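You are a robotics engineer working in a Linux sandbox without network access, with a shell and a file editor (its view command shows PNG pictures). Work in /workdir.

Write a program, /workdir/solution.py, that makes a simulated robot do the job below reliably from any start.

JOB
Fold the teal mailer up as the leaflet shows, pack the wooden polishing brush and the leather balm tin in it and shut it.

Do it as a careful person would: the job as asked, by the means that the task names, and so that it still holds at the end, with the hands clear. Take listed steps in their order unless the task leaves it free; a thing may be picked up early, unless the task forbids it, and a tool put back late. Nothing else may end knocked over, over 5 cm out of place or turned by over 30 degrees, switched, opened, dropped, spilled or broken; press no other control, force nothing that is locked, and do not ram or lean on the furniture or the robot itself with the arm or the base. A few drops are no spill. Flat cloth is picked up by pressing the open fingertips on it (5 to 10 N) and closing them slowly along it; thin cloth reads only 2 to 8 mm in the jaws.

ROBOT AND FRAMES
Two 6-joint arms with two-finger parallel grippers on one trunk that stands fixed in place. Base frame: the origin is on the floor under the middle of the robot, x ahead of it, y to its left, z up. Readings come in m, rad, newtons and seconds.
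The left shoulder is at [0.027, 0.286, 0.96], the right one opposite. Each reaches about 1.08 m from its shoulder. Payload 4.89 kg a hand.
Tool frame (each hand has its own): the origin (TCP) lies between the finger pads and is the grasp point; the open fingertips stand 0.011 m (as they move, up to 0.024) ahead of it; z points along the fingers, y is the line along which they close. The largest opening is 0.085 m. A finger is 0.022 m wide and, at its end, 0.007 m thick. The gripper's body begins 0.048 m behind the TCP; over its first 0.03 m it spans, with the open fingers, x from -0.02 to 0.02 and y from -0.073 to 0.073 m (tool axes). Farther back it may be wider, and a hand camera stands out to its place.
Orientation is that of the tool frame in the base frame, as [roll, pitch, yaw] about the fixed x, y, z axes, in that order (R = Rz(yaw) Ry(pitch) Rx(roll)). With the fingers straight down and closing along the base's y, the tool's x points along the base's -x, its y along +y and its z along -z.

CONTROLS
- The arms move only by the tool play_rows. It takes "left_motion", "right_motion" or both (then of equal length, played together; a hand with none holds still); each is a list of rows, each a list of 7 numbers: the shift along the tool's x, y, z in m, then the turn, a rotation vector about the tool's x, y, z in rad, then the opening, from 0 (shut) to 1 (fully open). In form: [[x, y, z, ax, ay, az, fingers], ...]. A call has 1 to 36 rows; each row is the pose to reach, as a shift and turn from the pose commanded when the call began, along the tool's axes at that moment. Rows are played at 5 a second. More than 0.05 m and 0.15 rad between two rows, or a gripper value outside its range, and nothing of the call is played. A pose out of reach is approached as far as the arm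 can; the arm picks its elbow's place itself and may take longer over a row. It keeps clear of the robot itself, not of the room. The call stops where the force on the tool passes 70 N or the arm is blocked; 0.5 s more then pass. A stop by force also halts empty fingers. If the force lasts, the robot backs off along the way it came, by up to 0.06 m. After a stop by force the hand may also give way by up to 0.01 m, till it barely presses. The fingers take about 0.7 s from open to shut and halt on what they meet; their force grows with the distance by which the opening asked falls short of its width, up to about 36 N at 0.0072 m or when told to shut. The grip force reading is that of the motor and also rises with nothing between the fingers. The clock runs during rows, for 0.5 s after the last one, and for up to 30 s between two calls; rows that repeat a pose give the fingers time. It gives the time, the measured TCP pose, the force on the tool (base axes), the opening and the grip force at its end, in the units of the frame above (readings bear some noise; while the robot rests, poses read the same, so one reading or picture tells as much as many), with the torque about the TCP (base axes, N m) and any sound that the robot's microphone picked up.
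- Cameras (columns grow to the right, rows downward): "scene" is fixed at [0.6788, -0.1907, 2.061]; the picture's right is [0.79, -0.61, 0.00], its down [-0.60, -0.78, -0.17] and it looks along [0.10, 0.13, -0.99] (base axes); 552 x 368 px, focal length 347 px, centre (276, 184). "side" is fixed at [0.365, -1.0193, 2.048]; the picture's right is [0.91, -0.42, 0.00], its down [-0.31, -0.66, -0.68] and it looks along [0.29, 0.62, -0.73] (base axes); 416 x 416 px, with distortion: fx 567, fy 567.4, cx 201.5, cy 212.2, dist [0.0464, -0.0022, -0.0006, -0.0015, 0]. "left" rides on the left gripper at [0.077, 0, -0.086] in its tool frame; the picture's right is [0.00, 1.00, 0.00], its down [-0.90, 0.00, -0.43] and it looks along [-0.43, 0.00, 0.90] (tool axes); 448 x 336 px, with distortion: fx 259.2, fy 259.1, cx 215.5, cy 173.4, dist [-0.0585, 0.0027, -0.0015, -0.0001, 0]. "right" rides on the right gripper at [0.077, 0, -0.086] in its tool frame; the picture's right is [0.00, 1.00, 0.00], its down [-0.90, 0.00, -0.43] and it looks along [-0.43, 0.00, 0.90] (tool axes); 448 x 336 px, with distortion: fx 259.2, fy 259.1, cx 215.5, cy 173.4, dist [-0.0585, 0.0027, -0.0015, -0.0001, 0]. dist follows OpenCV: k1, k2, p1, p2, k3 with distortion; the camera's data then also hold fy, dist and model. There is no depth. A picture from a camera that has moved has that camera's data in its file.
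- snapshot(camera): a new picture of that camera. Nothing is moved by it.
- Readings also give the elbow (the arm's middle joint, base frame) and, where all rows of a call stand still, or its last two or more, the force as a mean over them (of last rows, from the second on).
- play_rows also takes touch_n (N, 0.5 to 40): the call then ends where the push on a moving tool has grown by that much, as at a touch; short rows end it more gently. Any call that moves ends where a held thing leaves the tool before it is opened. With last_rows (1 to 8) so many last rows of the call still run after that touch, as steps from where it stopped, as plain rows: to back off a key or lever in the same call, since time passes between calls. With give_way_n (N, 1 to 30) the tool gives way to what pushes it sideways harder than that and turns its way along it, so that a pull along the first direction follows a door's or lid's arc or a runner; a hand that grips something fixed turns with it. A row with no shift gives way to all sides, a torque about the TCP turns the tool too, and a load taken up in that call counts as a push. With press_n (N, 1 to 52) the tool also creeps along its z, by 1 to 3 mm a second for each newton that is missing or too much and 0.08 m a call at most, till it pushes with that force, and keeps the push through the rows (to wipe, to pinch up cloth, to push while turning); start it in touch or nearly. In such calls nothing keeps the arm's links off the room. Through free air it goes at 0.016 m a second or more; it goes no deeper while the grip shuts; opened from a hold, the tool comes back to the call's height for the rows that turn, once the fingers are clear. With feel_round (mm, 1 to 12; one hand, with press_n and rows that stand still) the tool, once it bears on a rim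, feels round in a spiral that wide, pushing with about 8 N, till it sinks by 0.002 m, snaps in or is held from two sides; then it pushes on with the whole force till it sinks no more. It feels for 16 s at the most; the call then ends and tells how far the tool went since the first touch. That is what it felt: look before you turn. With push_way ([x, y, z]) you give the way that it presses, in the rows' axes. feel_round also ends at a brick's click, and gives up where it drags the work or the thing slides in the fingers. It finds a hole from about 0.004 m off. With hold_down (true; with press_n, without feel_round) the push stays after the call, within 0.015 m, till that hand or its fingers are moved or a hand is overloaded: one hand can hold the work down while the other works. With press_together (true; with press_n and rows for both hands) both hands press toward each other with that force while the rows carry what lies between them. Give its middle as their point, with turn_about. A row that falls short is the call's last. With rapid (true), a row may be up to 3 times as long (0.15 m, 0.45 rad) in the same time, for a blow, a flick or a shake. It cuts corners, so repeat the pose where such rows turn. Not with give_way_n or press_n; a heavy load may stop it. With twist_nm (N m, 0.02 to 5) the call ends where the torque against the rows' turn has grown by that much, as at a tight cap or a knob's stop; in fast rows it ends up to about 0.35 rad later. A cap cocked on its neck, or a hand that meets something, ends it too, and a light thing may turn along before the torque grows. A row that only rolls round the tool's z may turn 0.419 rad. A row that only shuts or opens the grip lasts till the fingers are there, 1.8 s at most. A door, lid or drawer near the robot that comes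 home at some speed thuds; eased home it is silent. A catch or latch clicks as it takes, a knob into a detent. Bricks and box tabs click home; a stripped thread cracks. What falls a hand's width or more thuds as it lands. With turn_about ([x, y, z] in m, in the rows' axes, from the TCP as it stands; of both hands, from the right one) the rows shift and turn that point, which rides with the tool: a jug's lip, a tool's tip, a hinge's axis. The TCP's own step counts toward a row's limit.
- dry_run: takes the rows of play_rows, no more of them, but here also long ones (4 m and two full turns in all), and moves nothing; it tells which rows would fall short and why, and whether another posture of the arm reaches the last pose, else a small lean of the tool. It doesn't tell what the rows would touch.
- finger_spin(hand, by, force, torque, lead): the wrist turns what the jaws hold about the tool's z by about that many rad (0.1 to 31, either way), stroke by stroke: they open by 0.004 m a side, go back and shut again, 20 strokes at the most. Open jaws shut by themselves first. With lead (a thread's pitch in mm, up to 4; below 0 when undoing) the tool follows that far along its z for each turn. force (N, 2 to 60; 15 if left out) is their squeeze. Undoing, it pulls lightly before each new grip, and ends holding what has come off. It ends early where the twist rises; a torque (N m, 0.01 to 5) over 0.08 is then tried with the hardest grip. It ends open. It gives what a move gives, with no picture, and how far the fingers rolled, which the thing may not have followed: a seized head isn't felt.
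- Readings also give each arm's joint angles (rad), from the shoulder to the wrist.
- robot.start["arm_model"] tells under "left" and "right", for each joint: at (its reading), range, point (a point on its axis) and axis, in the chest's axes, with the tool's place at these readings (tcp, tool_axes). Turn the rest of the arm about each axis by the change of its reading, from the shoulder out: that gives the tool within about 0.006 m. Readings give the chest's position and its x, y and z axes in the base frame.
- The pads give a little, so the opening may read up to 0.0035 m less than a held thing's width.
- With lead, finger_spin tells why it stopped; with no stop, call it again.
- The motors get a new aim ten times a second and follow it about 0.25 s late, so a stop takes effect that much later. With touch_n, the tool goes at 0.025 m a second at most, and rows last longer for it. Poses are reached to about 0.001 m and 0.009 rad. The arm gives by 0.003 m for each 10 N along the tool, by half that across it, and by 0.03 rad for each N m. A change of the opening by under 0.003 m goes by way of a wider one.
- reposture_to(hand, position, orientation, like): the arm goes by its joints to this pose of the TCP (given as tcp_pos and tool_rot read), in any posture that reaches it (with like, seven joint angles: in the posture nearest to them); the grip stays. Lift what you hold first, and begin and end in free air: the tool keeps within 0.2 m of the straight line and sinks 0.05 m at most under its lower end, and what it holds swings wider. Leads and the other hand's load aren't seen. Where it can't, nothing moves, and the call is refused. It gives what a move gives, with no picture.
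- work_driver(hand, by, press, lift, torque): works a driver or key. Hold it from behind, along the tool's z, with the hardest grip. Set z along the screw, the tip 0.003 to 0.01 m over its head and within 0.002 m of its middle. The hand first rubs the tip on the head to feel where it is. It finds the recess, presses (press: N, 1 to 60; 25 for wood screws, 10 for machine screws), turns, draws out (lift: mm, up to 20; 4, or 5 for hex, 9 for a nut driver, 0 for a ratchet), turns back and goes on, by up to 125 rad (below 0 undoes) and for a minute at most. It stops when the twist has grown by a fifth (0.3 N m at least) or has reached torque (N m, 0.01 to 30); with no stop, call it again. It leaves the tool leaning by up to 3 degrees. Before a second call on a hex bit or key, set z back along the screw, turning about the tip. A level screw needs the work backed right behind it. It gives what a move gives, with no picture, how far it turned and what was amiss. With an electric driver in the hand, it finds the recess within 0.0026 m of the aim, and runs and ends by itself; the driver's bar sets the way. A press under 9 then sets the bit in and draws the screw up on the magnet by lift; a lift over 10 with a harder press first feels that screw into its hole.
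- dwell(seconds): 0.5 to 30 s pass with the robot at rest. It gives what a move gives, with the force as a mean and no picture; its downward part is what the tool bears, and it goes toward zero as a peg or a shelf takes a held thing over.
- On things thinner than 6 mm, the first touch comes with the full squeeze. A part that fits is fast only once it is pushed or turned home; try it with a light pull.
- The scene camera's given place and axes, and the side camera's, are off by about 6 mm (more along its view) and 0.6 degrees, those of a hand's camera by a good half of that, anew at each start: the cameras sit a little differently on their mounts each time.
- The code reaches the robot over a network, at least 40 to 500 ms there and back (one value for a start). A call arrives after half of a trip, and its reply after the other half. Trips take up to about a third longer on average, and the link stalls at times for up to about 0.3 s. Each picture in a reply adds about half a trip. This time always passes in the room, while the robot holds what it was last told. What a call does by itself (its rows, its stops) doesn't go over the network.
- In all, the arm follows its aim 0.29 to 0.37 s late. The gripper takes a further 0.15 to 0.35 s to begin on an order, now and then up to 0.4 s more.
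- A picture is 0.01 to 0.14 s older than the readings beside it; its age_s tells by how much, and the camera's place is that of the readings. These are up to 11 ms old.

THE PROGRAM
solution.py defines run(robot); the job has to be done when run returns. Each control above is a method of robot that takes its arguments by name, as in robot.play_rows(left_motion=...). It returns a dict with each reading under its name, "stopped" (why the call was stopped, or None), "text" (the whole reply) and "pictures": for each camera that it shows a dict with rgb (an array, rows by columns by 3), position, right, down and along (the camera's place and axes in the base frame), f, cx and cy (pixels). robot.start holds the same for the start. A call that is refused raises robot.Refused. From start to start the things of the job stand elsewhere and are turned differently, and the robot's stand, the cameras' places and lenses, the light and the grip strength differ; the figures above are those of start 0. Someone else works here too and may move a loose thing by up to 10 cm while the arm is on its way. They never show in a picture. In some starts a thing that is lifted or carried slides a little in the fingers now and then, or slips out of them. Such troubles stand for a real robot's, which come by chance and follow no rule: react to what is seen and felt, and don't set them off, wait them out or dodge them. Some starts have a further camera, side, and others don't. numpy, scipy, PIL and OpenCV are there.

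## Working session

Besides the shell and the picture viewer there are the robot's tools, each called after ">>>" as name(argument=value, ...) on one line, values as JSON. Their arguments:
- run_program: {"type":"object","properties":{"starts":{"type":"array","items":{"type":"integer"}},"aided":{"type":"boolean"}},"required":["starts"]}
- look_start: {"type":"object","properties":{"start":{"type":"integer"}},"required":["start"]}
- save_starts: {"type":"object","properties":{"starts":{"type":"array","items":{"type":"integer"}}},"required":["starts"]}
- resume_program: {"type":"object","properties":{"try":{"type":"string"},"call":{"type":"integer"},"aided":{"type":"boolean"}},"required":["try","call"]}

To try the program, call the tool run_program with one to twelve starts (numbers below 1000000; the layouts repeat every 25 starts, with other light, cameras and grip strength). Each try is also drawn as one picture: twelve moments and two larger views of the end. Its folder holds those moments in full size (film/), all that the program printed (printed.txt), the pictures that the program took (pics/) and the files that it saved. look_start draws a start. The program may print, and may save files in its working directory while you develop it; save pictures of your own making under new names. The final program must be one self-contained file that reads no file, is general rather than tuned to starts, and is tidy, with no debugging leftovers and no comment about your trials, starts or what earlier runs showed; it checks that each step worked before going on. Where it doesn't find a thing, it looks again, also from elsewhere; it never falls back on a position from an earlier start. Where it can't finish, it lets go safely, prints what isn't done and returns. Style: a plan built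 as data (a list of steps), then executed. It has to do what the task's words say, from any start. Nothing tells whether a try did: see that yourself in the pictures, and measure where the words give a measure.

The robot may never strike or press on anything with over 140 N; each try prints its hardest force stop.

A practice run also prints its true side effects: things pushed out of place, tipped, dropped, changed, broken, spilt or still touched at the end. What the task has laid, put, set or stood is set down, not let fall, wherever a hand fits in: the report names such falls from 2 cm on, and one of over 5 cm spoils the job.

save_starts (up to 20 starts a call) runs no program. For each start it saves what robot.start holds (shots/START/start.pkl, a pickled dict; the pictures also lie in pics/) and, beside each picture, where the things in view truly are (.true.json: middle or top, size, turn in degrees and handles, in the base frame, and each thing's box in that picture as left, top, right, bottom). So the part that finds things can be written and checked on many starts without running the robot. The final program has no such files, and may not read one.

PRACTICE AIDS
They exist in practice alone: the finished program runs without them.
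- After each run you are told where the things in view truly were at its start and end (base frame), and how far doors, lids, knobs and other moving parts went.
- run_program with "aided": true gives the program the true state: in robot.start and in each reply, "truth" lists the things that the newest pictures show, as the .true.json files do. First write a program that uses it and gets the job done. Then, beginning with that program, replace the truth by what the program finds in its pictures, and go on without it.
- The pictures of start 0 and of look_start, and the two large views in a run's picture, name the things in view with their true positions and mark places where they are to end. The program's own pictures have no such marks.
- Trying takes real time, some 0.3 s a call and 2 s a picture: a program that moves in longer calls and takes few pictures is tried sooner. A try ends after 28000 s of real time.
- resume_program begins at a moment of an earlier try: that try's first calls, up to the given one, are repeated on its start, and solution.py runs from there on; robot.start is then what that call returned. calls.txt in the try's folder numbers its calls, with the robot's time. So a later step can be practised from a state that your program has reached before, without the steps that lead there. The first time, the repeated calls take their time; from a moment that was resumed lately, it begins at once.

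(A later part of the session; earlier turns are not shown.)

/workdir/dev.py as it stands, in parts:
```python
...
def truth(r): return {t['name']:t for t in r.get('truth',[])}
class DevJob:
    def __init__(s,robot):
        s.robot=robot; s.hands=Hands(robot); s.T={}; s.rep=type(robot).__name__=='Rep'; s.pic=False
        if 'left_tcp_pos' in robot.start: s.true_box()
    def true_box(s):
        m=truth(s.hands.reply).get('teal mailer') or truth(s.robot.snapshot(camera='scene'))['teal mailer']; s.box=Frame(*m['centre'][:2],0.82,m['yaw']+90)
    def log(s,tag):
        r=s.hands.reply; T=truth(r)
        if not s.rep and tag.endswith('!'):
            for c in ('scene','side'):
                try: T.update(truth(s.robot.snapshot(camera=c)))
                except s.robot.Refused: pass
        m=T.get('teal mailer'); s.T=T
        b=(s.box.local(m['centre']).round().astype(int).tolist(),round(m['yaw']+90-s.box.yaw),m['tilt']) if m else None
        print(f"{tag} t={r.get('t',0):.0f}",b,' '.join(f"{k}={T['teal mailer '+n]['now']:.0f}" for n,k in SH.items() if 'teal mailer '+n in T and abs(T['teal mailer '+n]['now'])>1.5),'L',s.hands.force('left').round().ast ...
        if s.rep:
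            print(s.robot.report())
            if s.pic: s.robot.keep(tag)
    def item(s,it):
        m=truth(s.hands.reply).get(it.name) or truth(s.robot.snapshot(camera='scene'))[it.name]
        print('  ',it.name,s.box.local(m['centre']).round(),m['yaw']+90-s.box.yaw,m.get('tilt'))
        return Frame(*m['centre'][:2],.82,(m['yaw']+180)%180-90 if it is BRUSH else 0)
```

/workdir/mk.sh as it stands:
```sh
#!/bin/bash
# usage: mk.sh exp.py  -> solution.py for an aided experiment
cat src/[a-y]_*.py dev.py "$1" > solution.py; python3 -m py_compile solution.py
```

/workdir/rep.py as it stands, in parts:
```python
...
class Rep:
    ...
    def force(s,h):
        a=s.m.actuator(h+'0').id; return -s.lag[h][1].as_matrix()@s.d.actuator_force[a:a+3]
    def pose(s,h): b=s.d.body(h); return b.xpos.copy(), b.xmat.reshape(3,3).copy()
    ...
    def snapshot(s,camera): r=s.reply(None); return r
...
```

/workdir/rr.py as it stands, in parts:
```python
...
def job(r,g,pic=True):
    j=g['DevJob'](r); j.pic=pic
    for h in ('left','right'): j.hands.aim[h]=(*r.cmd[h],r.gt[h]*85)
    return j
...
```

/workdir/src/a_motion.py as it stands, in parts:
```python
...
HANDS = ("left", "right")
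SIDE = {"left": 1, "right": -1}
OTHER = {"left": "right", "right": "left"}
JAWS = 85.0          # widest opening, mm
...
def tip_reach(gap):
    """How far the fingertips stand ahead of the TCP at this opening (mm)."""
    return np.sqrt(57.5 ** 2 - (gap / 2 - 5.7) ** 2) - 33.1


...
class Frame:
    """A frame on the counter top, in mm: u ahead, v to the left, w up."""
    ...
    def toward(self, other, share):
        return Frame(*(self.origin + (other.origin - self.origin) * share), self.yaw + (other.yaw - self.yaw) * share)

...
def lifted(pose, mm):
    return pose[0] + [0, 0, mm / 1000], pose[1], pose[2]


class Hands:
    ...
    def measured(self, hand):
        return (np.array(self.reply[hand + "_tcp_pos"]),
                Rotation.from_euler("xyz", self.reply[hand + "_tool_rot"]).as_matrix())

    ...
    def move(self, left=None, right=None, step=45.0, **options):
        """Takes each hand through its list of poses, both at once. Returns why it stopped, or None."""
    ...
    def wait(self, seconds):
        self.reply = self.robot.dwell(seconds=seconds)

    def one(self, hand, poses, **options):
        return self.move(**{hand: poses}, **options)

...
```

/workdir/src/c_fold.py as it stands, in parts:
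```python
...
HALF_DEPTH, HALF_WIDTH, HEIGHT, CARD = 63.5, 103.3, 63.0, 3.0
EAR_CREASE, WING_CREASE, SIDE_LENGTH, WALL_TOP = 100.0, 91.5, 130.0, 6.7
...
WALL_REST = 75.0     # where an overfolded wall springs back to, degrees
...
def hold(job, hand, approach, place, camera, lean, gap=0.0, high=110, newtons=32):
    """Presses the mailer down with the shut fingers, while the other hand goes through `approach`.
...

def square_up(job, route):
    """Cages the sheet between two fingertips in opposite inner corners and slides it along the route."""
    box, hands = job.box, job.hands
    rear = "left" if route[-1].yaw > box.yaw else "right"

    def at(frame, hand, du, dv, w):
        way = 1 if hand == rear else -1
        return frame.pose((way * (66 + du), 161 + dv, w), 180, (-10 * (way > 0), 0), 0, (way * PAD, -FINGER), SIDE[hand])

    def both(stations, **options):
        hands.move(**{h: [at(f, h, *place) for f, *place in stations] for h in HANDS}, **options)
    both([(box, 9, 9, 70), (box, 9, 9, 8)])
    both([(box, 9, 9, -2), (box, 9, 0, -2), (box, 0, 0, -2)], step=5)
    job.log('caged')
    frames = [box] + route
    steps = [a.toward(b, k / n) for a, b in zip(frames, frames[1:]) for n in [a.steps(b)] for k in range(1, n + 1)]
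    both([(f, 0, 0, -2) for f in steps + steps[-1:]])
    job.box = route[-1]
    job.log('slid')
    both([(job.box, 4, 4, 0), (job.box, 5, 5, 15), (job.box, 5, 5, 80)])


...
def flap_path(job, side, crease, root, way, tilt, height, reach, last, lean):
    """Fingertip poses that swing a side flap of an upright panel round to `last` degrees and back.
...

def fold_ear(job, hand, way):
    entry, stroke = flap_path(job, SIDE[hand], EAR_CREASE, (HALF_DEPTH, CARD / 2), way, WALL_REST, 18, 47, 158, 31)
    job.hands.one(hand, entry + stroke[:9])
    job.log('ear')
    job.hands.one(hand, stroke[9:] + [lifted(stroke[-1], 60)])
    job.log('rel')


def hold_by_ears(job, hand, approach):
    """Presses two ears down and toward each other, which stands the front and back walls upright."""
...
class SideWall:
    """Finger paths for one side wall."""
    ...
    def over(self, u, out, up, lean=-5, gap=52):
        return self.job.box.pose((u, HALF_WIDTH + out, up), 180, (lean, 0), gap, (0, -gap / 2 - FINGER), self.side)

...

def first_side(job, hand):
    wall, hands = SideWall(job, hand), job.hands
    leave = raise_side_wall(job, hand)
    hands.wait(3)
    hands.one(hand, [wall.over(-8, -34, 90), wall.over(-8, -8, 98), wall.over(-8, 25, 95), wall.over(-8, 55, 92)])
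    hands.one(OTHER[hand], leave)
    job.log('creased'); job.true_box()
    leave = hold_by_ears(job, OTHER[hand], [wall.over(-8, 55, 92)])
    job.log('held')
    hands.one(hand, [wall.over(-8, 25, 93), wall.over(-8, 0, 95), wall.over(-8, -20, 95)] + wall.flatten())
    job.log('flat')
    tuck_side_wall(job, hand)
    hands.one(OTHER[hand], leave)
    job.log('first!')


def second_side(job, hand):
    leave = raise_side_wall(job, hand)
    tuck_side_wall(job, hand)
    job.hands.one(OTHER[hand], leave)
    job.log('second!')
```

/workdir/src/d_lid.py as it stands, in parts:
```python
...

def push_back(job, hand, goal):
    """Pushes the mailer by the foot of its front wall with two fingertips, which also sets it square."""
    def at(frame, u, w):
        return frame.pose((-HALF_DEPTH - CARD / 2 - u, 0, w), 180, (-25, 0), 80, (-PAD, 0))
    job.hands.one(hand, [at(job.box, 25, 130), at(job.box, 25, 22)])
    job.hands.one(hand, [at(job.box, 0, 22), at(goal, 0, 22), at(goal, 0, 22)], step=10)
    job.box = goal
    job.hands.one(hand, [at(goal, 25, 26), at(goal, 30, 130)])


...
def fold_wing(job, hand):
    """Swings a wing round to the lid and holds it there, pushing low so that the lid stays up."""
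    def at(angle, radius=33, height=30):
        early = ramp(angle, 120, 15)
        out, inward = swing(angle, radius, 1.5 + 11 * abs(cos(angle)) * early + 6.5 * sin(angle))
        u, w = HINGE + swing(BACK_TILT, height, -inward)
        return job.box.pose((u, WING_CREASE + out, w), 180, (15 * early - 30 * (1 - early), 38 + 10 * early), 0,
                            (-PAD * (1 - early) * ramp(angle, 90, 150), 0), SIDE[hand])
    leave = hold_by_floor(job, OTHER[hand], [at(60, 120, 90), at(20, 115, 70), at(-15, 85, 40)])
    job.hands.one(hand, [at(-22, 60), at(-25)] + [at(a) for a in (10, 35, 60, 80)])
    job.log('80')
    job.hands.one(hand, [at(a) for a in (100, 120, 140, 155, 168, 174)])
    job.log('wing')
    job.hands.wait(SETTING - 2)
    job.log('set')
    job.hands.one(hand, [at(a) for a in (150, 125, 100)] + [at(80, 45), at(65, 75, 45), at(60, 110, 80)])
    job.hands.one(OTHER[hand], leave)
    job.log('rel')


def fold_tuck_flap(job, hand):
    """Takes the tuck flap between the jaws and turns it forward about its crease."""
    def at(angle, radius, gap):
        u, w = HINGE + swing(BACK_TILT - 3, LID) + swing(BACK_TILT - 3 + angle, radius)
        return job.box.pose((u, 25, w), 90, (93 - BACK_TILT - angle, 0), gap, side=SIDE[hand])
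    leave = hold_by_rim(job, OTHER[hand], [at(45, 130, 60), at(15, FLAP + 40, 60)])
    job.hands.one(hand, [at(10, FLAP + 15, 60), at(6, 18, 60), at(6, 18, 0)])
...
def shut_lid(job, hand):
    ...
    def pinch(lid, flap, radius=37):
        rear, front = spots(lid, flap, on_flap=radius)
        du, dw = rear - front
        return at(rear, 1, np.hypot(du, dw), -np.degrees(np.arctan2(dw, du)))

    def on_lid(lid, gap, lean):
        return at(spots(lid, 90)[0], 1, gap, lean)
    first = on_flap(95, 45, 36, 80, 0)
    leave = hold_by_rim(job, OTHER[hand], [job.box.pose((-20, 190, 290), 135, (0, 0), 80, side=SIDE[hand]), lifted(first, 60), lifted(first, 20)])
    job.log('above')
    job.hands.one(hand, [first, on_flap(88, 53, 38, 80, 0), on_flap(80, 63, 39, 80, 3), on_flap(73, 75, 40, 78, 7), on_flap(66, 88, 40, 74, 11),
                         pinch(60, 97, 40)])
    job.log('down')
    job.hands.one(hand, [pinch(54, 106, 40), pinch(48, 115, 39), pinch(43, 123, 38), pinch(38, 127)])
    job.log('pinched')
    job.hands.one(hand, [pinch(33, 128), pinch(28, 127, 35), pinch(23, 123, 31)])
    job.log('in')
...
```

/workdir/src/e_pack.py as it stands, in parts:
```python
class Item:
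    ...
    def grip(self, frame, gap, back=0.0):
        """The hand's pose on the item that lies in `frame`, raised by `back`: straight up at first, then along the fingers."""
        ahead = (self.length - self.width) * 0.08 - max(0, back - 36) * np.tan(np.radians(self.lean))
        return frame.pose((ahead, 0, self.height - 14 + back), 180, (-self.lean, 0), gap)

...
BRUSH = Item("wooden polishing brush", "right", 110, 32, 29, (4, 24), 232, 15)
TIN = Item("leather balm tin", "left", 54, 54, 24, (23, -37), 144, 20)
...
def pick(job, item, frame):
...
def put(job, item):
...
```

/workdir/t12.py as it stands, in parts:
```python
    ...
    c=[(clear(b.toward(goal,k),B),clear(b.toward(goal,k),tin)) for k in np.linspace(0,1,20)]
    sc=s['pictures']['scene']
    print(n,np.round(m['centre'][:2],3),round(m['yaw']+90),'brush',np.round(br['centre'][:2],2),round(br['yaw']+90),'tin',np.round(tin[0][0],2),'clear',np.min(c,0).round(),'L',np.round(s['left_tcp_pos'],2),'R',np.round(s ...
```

```bash
cd /workdir && cat tr.py && cp -r src src_old1 && python3 - <<'E'
s=open('src/c_fold.py').read()
s=s.replace('''def square_up(job, route):
    """Cages the sheet between two fingertips in opposite inner corners and slides it along the route."""
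    box, hands = job.box, job.hands
    rear = "left" if route[-1].yaw > box.yaw else "right"
''','''def square_up(job, depth):
    """Cages the sheet between two fingertips in opposite inner corners and slides it to its station."""
    box, hands, goal = job.box, job.hands, job.station(depth)
    rear = "left" if goal.yaw > box.yaw else "right"
''')
s=s.replace('''    both([(box, 9, 9, 70), (box, 9, 9, 8)])
''','''    both([(box, 9, 9, 70)])
    job.glance()
    both([(box, 9, 9, 8)])
''')
s=s.replace('''    frames = [box] + route
    steps = [a.toward(b, k / n) for a, b in zip(frames, frames[1:]) for n in [a.steps(b)] for k in range(1, n + 1)]
    both([(f, 0, 0, -2) for f in steps + steps[-1:]])
    job.box = route[-1]
''','''    count = box.steps(goal)
    both([(box.toward(goal, min(1, k / count)), 0, 0, -2) for k in range(1, count + 2)])
    job.box = goal
''')
s=s.replace('''    job.log('rel')
    return leave


def draw_forward(job, hand, goal):
    """Pulls the mailer by the foot of its front wall with two fingertips, which also sets it square."""
''','''    job.log('rel')
    hands.one("left", leave)


def draw_forward(job, hand, depth):
    """Pulls the mailer by the foot of its front wall with two fingertips, which also sets it square."""
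    goal = job.station(depth, job.box)

''')
s=s.replace('''def fold_ear(job, hand, way):
    entry, stroke = flap_path(job, SIDE[hand], EAR_CREASE, (HALF_DEPTH, CARD / 2), way, WALL_REST, 18, 47, 158, 31)
    job.hands.one(hand, entry + stroke[:9])
    job.log('ear')
    job.hands.one(hand, stroke[9:] + [lifted(stroke[-1], 60)])
    job.log('rel')
''','''def fold_ears(job, hand):
    leave = hold(job, OTHER[hand], [job.box.pose((-100, 200, 130), 180, (-15, 30), side=SIDE[hand])], (0, 36, CARD), 90, (0, 15))
    for way in (-1, 1):
        entry, stroke = flap_path(job, SIDE[hand], EAR_CREASE, (HALF_DEPTH, CARD / 2), way, WALL_REST, 18, 47, 158, 31)
        job.hands.one(hand, entry + stroke[:9])
        job.log('ear')
        job.hands.one(hand, stroke[9:] + [lifted(stroke[-1], 60)])
        job.log('rel')
    job.hands.one(OTHER[hand], leave)
''')
s=s.replace('''def first_side(job, hand):
    wall''','''def crease_side(job, hand):
    wall''').replace('''    job.log('creased'); job.true_box()
    leave = hold_by_ears(job, OTHER[hand], [wall.over(-8, 55, 92)])
''','''

def first_side(job, hand):
    wall, hands = SideWall(job, hand), job.hands
    leave = hold_by_ears(job, OTHER[hand], [wall.over(-8, 60, 170), wall.over(-8, 55, 92)])
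''').replace("    job.log('first!')\n","").replace("    job.log('second!')\n","")
open('src/c_fold.py','w').write(s)
s=open('src/d_lid.py').read()
s=s.replace('''def push_back(job, hand, goal):
    """Pushes the mailer by the foot of its front wall with two fingertips, which also sets it square."""
''','''def push_back(job, hand, depth):
    """Pushes the mailer by the foot of its front wall with two fingertips, which also sets it square."""
    goal = job.station(depth, job.box)

''')
s=s.replace("[job.box.pose((-20, 190, 290), 135, (0, 0), 80, side=SIDE[hand]), lifted(first, 60), lifted(first, 20)]","[lifted(first, 70), lifted(first, 20)]")
open('src/d_lid.py','w').write(s)
E
cat > e5.py <<'E'
import pickle,json
class AJob(DevJob):
    n=0
    def station(s,depth,beside=None): return Frame(.592+depth/1000,-.035 if beside is None else beside.origin[1],.82,0)
    def view(s,place,camera,lean):
        f=Frame(*s.box.origin,0)
        s.hands.move(**{h:[f.pose(place,camera,lean,JAWS,side=SIDE[h])] for h in HANDS})
    def shots(s,tag,cams=('left','right','scene')):
        T={}; P={}
        for c in cams:
            r=s.robot.snapshot(camera=c); T.update(truth(r)); P.update(r['pictures'])
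        s.hands.reply=dict(s.hands.reply,truth=list(T.values())); s.n+=1
        if not s.rep: pickle.dump(dict(tag=tag,pictures=P,truth=T,reply={k:v for k,v in r.items() if k not in('pictures','truth')}),open(f'look{s.n:02d}.pkl','wb'))
        s.log('== '+tag); s.true_box()
    def glance(s): s.shots('glance',HANDS)
    def look(s,tag): s.view((-110,120,280),140,(-23,19)); s.shots(tag)
def pack(j,it):
    f=j.item(it); j.hands.one(it.hand,[it.grip(f,JAWS,150)]); j.shots('item',(it.hand,)); f=j.item(it)
    j.hands.one(it.hand,[it.grip(f,JAWS,70)]); j.shots('item',(it.hand,)); f=j.item(it)
    pick(j,it,f); put(j,it)
PLAN=[(square_up,66),(raise_back_wall,),(raise_front_wall,),(fold_ears,'right'),(fold_ears,'left'),(draw_forward,'right',32),(crease_side,'left'),(first_side,'left'),(second_side,'right'),
      (push_back,'right',78),(fold_wing,'left'),(fold_wing,'right'),(fold_tuck_flap,'right'),(pack,BRUSH),(pack,TIN),(shut_lid,'right')]
def run(robot):
    j=AJob(robot); H=j.hands
    j.view((0,120,230),90,(0,10)); j.shots('cal',HANDS)
    j.view((-10,140,230),220,(0,0)); j.shots('cal',HANDS)
    j.look('flat')
    H.one('left',[j.box.pose((0,30,40),180),j.box.pose((0,30,10),180),j.box.pose((0,30,-2),180)]); H.wait(.5)
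    print('touch',(H.measured('left')[0][2]-.82)*1000-tip_reach(0),H.force('left'))
    H.one('left',[j.box.pose((0,60,100),180)])
    for f,*a in PLAN:
        f(j,*a); j.look(f.__name__)
E
```

```text
import sys
from rr import *
g=load(); exec(open(sys.argv[1]).read(),g); r=Rep(box=(0.73,-0.089,0.02),muf=.6,mut=.5); r.views=[(-.6,.1,.35)]
g['run'](r)
```

```bash
cd /workdir && sed -i 's/muf=.6,mut=.5/muf=.75,mut=.4/' tr.py && time python3 tr.py e5.py > v/tr.txt; grep -A1 -E "^==|touch|jam" v/tr.txt | cut -c1-200
```

```text
== cal t=3 ([0, 0, 1], 0, 0)  L [0, 0, 0] R [0, 0, 0] w 85 85 
   contacts  | gap 204 
== cal t=7 ([0, 0, 1], 0, 0)  L [0, 0, 0] R [0, 0, 0] w 85 85 
   contacts  | gap 133 
== flat t=10 ([0, 0, 1], 0, 0)  L [0, 0, 0] R [0, 0, 0] w 85 85 
   contacts  | gap 135 
touch 2.7291707873584947 [-0.2  0.1 10.4]
== glance t=16 ([0, 0, 1], 0, 0)  L [0, 0, 0] R [0, 0, 0] w 0 0 
   contacts left pad>base:14 | gap 127 
--
== square_up t=25 ([4, -1, 2], -1, 0)  L [0, 0, 0] R [0, 0, 0] w 85 85 
   contacts left pad>table:5, right pad>table:4, right pad>right back ear:1, right pad>right outer wall:0 | gap 166 
--
== raise_back_wall t=56 ([-1, -1, 2], 0, 0) B=78 lw=12 L [0, 0, 0] R [0, 0, 0] w 85 85 
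   contacts right pad>base:32 | gap 166 
--
== raise_front_wall t=75 ([1, 0, 2], 0, 0) F=79 B=78 lw=12 L [0, 0, 0] R [0, 0, 0] w 85 85 
   contacts left pad>base:30 | gap 85 
--
== fold_ears t=95 ([0, 0, 2], 0, 0) F=79 B=78 rfe=81 rbe=79 lw=12 L [0, 0, 0] R [0, 0, 0] w 85 85 
   contacts left pad>base:30 | gap 165 
--
== fold_ears t=114 ([0, 0, 2], 0, 0) F=79 B=78 lfe=81 rfe=81 lbe=79 rbe=79 lw=12 L [0, 0, 0] R [0, 0, 0] w 85 85 
   contacts right pad>base:30 | gap 165 
== draw_forward t=123 ([0, 0, 1], 0, 0) F=79 B=78 lfe=81 rfe=81 lbe=79 rbe=79 lw=12 L [0, 0, 0] R [0, 0, 0] w 85 85 
   contacts right pad>front wall:3 | gap 70 
--
== crease_side t=139 ([1, 0, 1], -1, 0) F=79 B=78 lfe=81 rfe=81 lbe=79 rbe=79 lo=52 lt=35 li=12 lw=12 L [0, 0, 0] R [0, 0, 0] w 85 85 
   contacts right pad>base:32, left pad>left inner wall:3, left foll>left inner wall:1 | gap 57 
--
== first_side t=168 ([1, 0, 1], 1, 0) F=87 B=86 lfe=89 rfe=81 lbe=89 rbe=79 lo=89 lt=95 li=84 lw=12 L [0, 0, 0] R [0, 0, 0] w 85 85 
   contacts right pad>right front ear:7, right pad>right back ear:2 | gap 102 
--
== second_side t=199 ([1, 0, 1], 0, 0) F=86 B=86 lfe=89 rfe=89 lbe=89 rbe=89 lo=89 ro=89 lt=94 rt=94 li=85 ri=85 lw=12 L [0, 0, 0] R [0, 0, 0] w 85 85 
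   contacts left pad>base:31 | gap 60 
== push_back t=207 ([2, 0, 1], 0, 0) F=86 B=86 lfe=89 rfe=89 lbe=89 rbe=89 lo=89 ro=89 lt=94 rt=94 li=85 ri=85 lw=12 L [0, 0, 0] R [0, 0, 0] w 85 85 
   contacts right pad>front wall:1 | gap 61 
--
== fold_wing t=227 ([0, -1, 1], 0, 0) F=85 B=85 lfe=89 rfe=89 lbe=89 rbe=89 lo=89 ro=89 lt=93 rt=93 li=86 ri=86 lw=94 L [0, 0, 0] R [0, 0, 0] w 85 85 
   contacts  | gap 119 
--
== fold_wing t=247 ([0, 2, 1], 1, 0) F=85 B=85 Lid=2 lfe=89 rfe=89 lbe=89 rbe=89 lo=89 ro=89 lt=93 rt=93 li=86 ri=87 lw=94 rw=94 L [0, 0, 0] R [0, 0, 0] w 85 85 
   contacts  | gap 120 
--
== fold_tuck_flap t=261 ([5, -5, 1], 2, 0) F=85 B=85 Lid=2 T=45 lfe=89 rfe=89 lbe=89 rbe=89 lo=89 ro=89 lt=93 rt=93 li=86 ri=86 lw=94 rw=94 L [0, 0, 0] R [0, 0, 0] w 85 85 
   contacts  | gap 139 
--
== item t=264 ([0, 0, 1], 0, 0) F=85 B=85 Lid=2 T=45 lfe=89 rfe=89 lbe=89 rbe=89 lo=89 ro=89 lt=93 rt=93 li=86 ri=86 lw=94 rw=94 L [0, 0, 0] R [0, 0, 0] w 85 85 
   contacts  | gap 169 
--
== item t=265 ([0, 0, 1], 0, 0) F=85 B=85 Lid=2 T=45 lfe=89 rfe=89 lbe=89 rbe=89 lo=89 ro=89 lt=93 rt=93 li=86 ri=86 lw=94 rw=94 L [0, 0, 0] R [0, 0, 0] w 85 85 
   contacts  | gap 384 
--
== pack t=282 ([0, 0, 1], 0, 0) F=85 B=85 Lid=2 T=45 lfe=89 rfe=89 lbe=89 rbe=89 lo=89 ro=89 lt=93 rt=93 li=86 ri=86 lw=94 rw=94 L [0, 0, 0] R [0, 0, 0] w 85 85 
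   contacts  | gap 166 
--
== item t=284 ([0, 0, 1], 0, 0) F=85 B=85 Lid=2 T=45 lfe=89 rfe=89 lbe=89 rbe=89 lo=89 ro=89 lt=93 rt=93 li=86 ri=86 lw=94 rw=94 L [0, 0, 0] R [0, 0, 0] w 85 85 
   contacts  | gap 175 
--
== item t=285 ([0, 0, 1], 0, 0) F=85 B=85 Lid=2 T=45 lfe=89 rfe=89 lbe=89 rbe=89 lo=89 ro=89 lt=93 rt=93 li=86 ri=86 lw=94 rw=94 L [0, 0, 0] R [0, 0, 0] w 85 85 
   contacts  | gap 371 
--
== pack t=302 ([0, 0, 1], 0, 0) F=85 B=85 Lid=2 T=45 lfe=89 rfe=89 lbe=89 rbe=89 lo=89 ro=89 lt=93 rt=93 li=86 ri=86 lw=94 rw=94 L [0, 0, 0] R [0, 0, 0] w 85 85 
   contacts  | gap 166 
--
== shut_lid t=320 ([1, -2, 1], 0, 0) F=85 B=91 Lid=82 T=95 lfe=89 rfe=89 lbe=89 rbe=89 lo=89 ro=89 lt=93 rt=93 li=86 ri=86 lw=94 rw=94 L [0, 0, 0] R [0, 0, 0] w 85 85 
   contacts  | gap 80 
real	2m11.264s
user	2m11.199s
sys	0m0.097s
```

```bash
cd /workdir && grep -n -A1 -E "^(tipped|in t=3|held t=3|58|138|set t=4|rel t=5)" v/tr.txt | cut -c1-220 | head -20; grep -E "reach|singular|stretched|near" v/tr.txt | cut -c1-200; ./mk.sh e5.py
```

```text
16:tipped t=31 ([-2, 0, 14], 0, 10) F=-6 B=-2 L [0, 0, 0] R [0, 0, 2] w 0 60 
17-   contacts right pad>front wall:3 | gap 141 
18:in t=32 ([-2, 0, 13], 0, 9) F=-6 B=-2 L [0, 0, 0] R [0, 0, 2] w 0 60 
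19-   contacts right pad>front wall:3 | gap 297 
20:held t=37 ([0, -1, 2], 0, 0) B=8 Lid=4 lw=10 L [0, 1, -1] R [1, 0, 33] r[-1, 0, 12] w -0 60 
21-   contacts right pad>front wall:2, left foll>left lid wing:1, right pad>base:34 | gap 242 
22:58 t=38 ([-1, -1, 1], 0, 0) B=54 Lid=8 lw=23 L [2, 2, -1] R [1, 0, 33] r[-1, 0, 12] w -0 60 
23-   contacts right pad>base:34, left foll>left lid wing:4, left pad>left lid wing:6 | gap 198 
24:138 t=41 ([-1, -1, 1], 0, 0) B=137 Lid=9 lw=12 L [1, 1, 2] R [0, 0, 33] r[-2, 0, 12] w -0 60 
25-   contacts right pad>base:34, left foll>left lid wing:3, left pad>left lid wing:2, left pad>lid:5, left coup>left lid wing:2, left foll>lid:2 | gap 65 
26:set t=48 ([-1, -1, 1], 0, 0) B=137 Lid=8 lw=12 L [0, 0, 2] R [0, 0, 33] r[-2, 0, 12] w -0 60 
27-   contacts right pad>base:33, left pad>lid:2 | gap 65 
28:rel t=51 ([-1, -1, 1], 0, 0) B=78 lw=12 L [0, 0, 0] R [0, 0, 33] r[-2, 0, 12] w 0 60 
29-   contacts right pad>base:33, left pad>lid:1, left foll>lid:1 | gap 78 
--
194:in t=311 ([1, -1, 1], 0, 0) F=85 B=91 Lid=64 T=119 lfe=90 rfe=89 lbe=90 rbe=89 lo=91 ro=89 lt=94 rt=93 li=85 ri=86 lw=94 rw=94 L [0, 4, 11] R [-2, -1, 5] l[0, 2, 5] r[-1, 0, 2] w 0 47 
195-   contacts right pad>lid:10, right pad>tuck flap:5, left pad>left wall top:12 | gap 74 
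```

```bash
cd /workdir && python3 - <<'E'
s=open('dev.py').read()
s=s.replace("class DevJob:","import builtins\ndef dprint(*a):\n    with open('log.txt','a') as f: builtins.print(*a,file=f)\nclass DevJob:")
s=s.replace("        print(f\"{tag} t=","        (print if s.rep else dprint)(f\"{tag} t=").replace("        print('  ',it.name","        (print if s.rep else dprint)('  ',it.name")
open('dev.py','w').write(s)
E
./mk.sh e5.py
```

```text
(no output)
```

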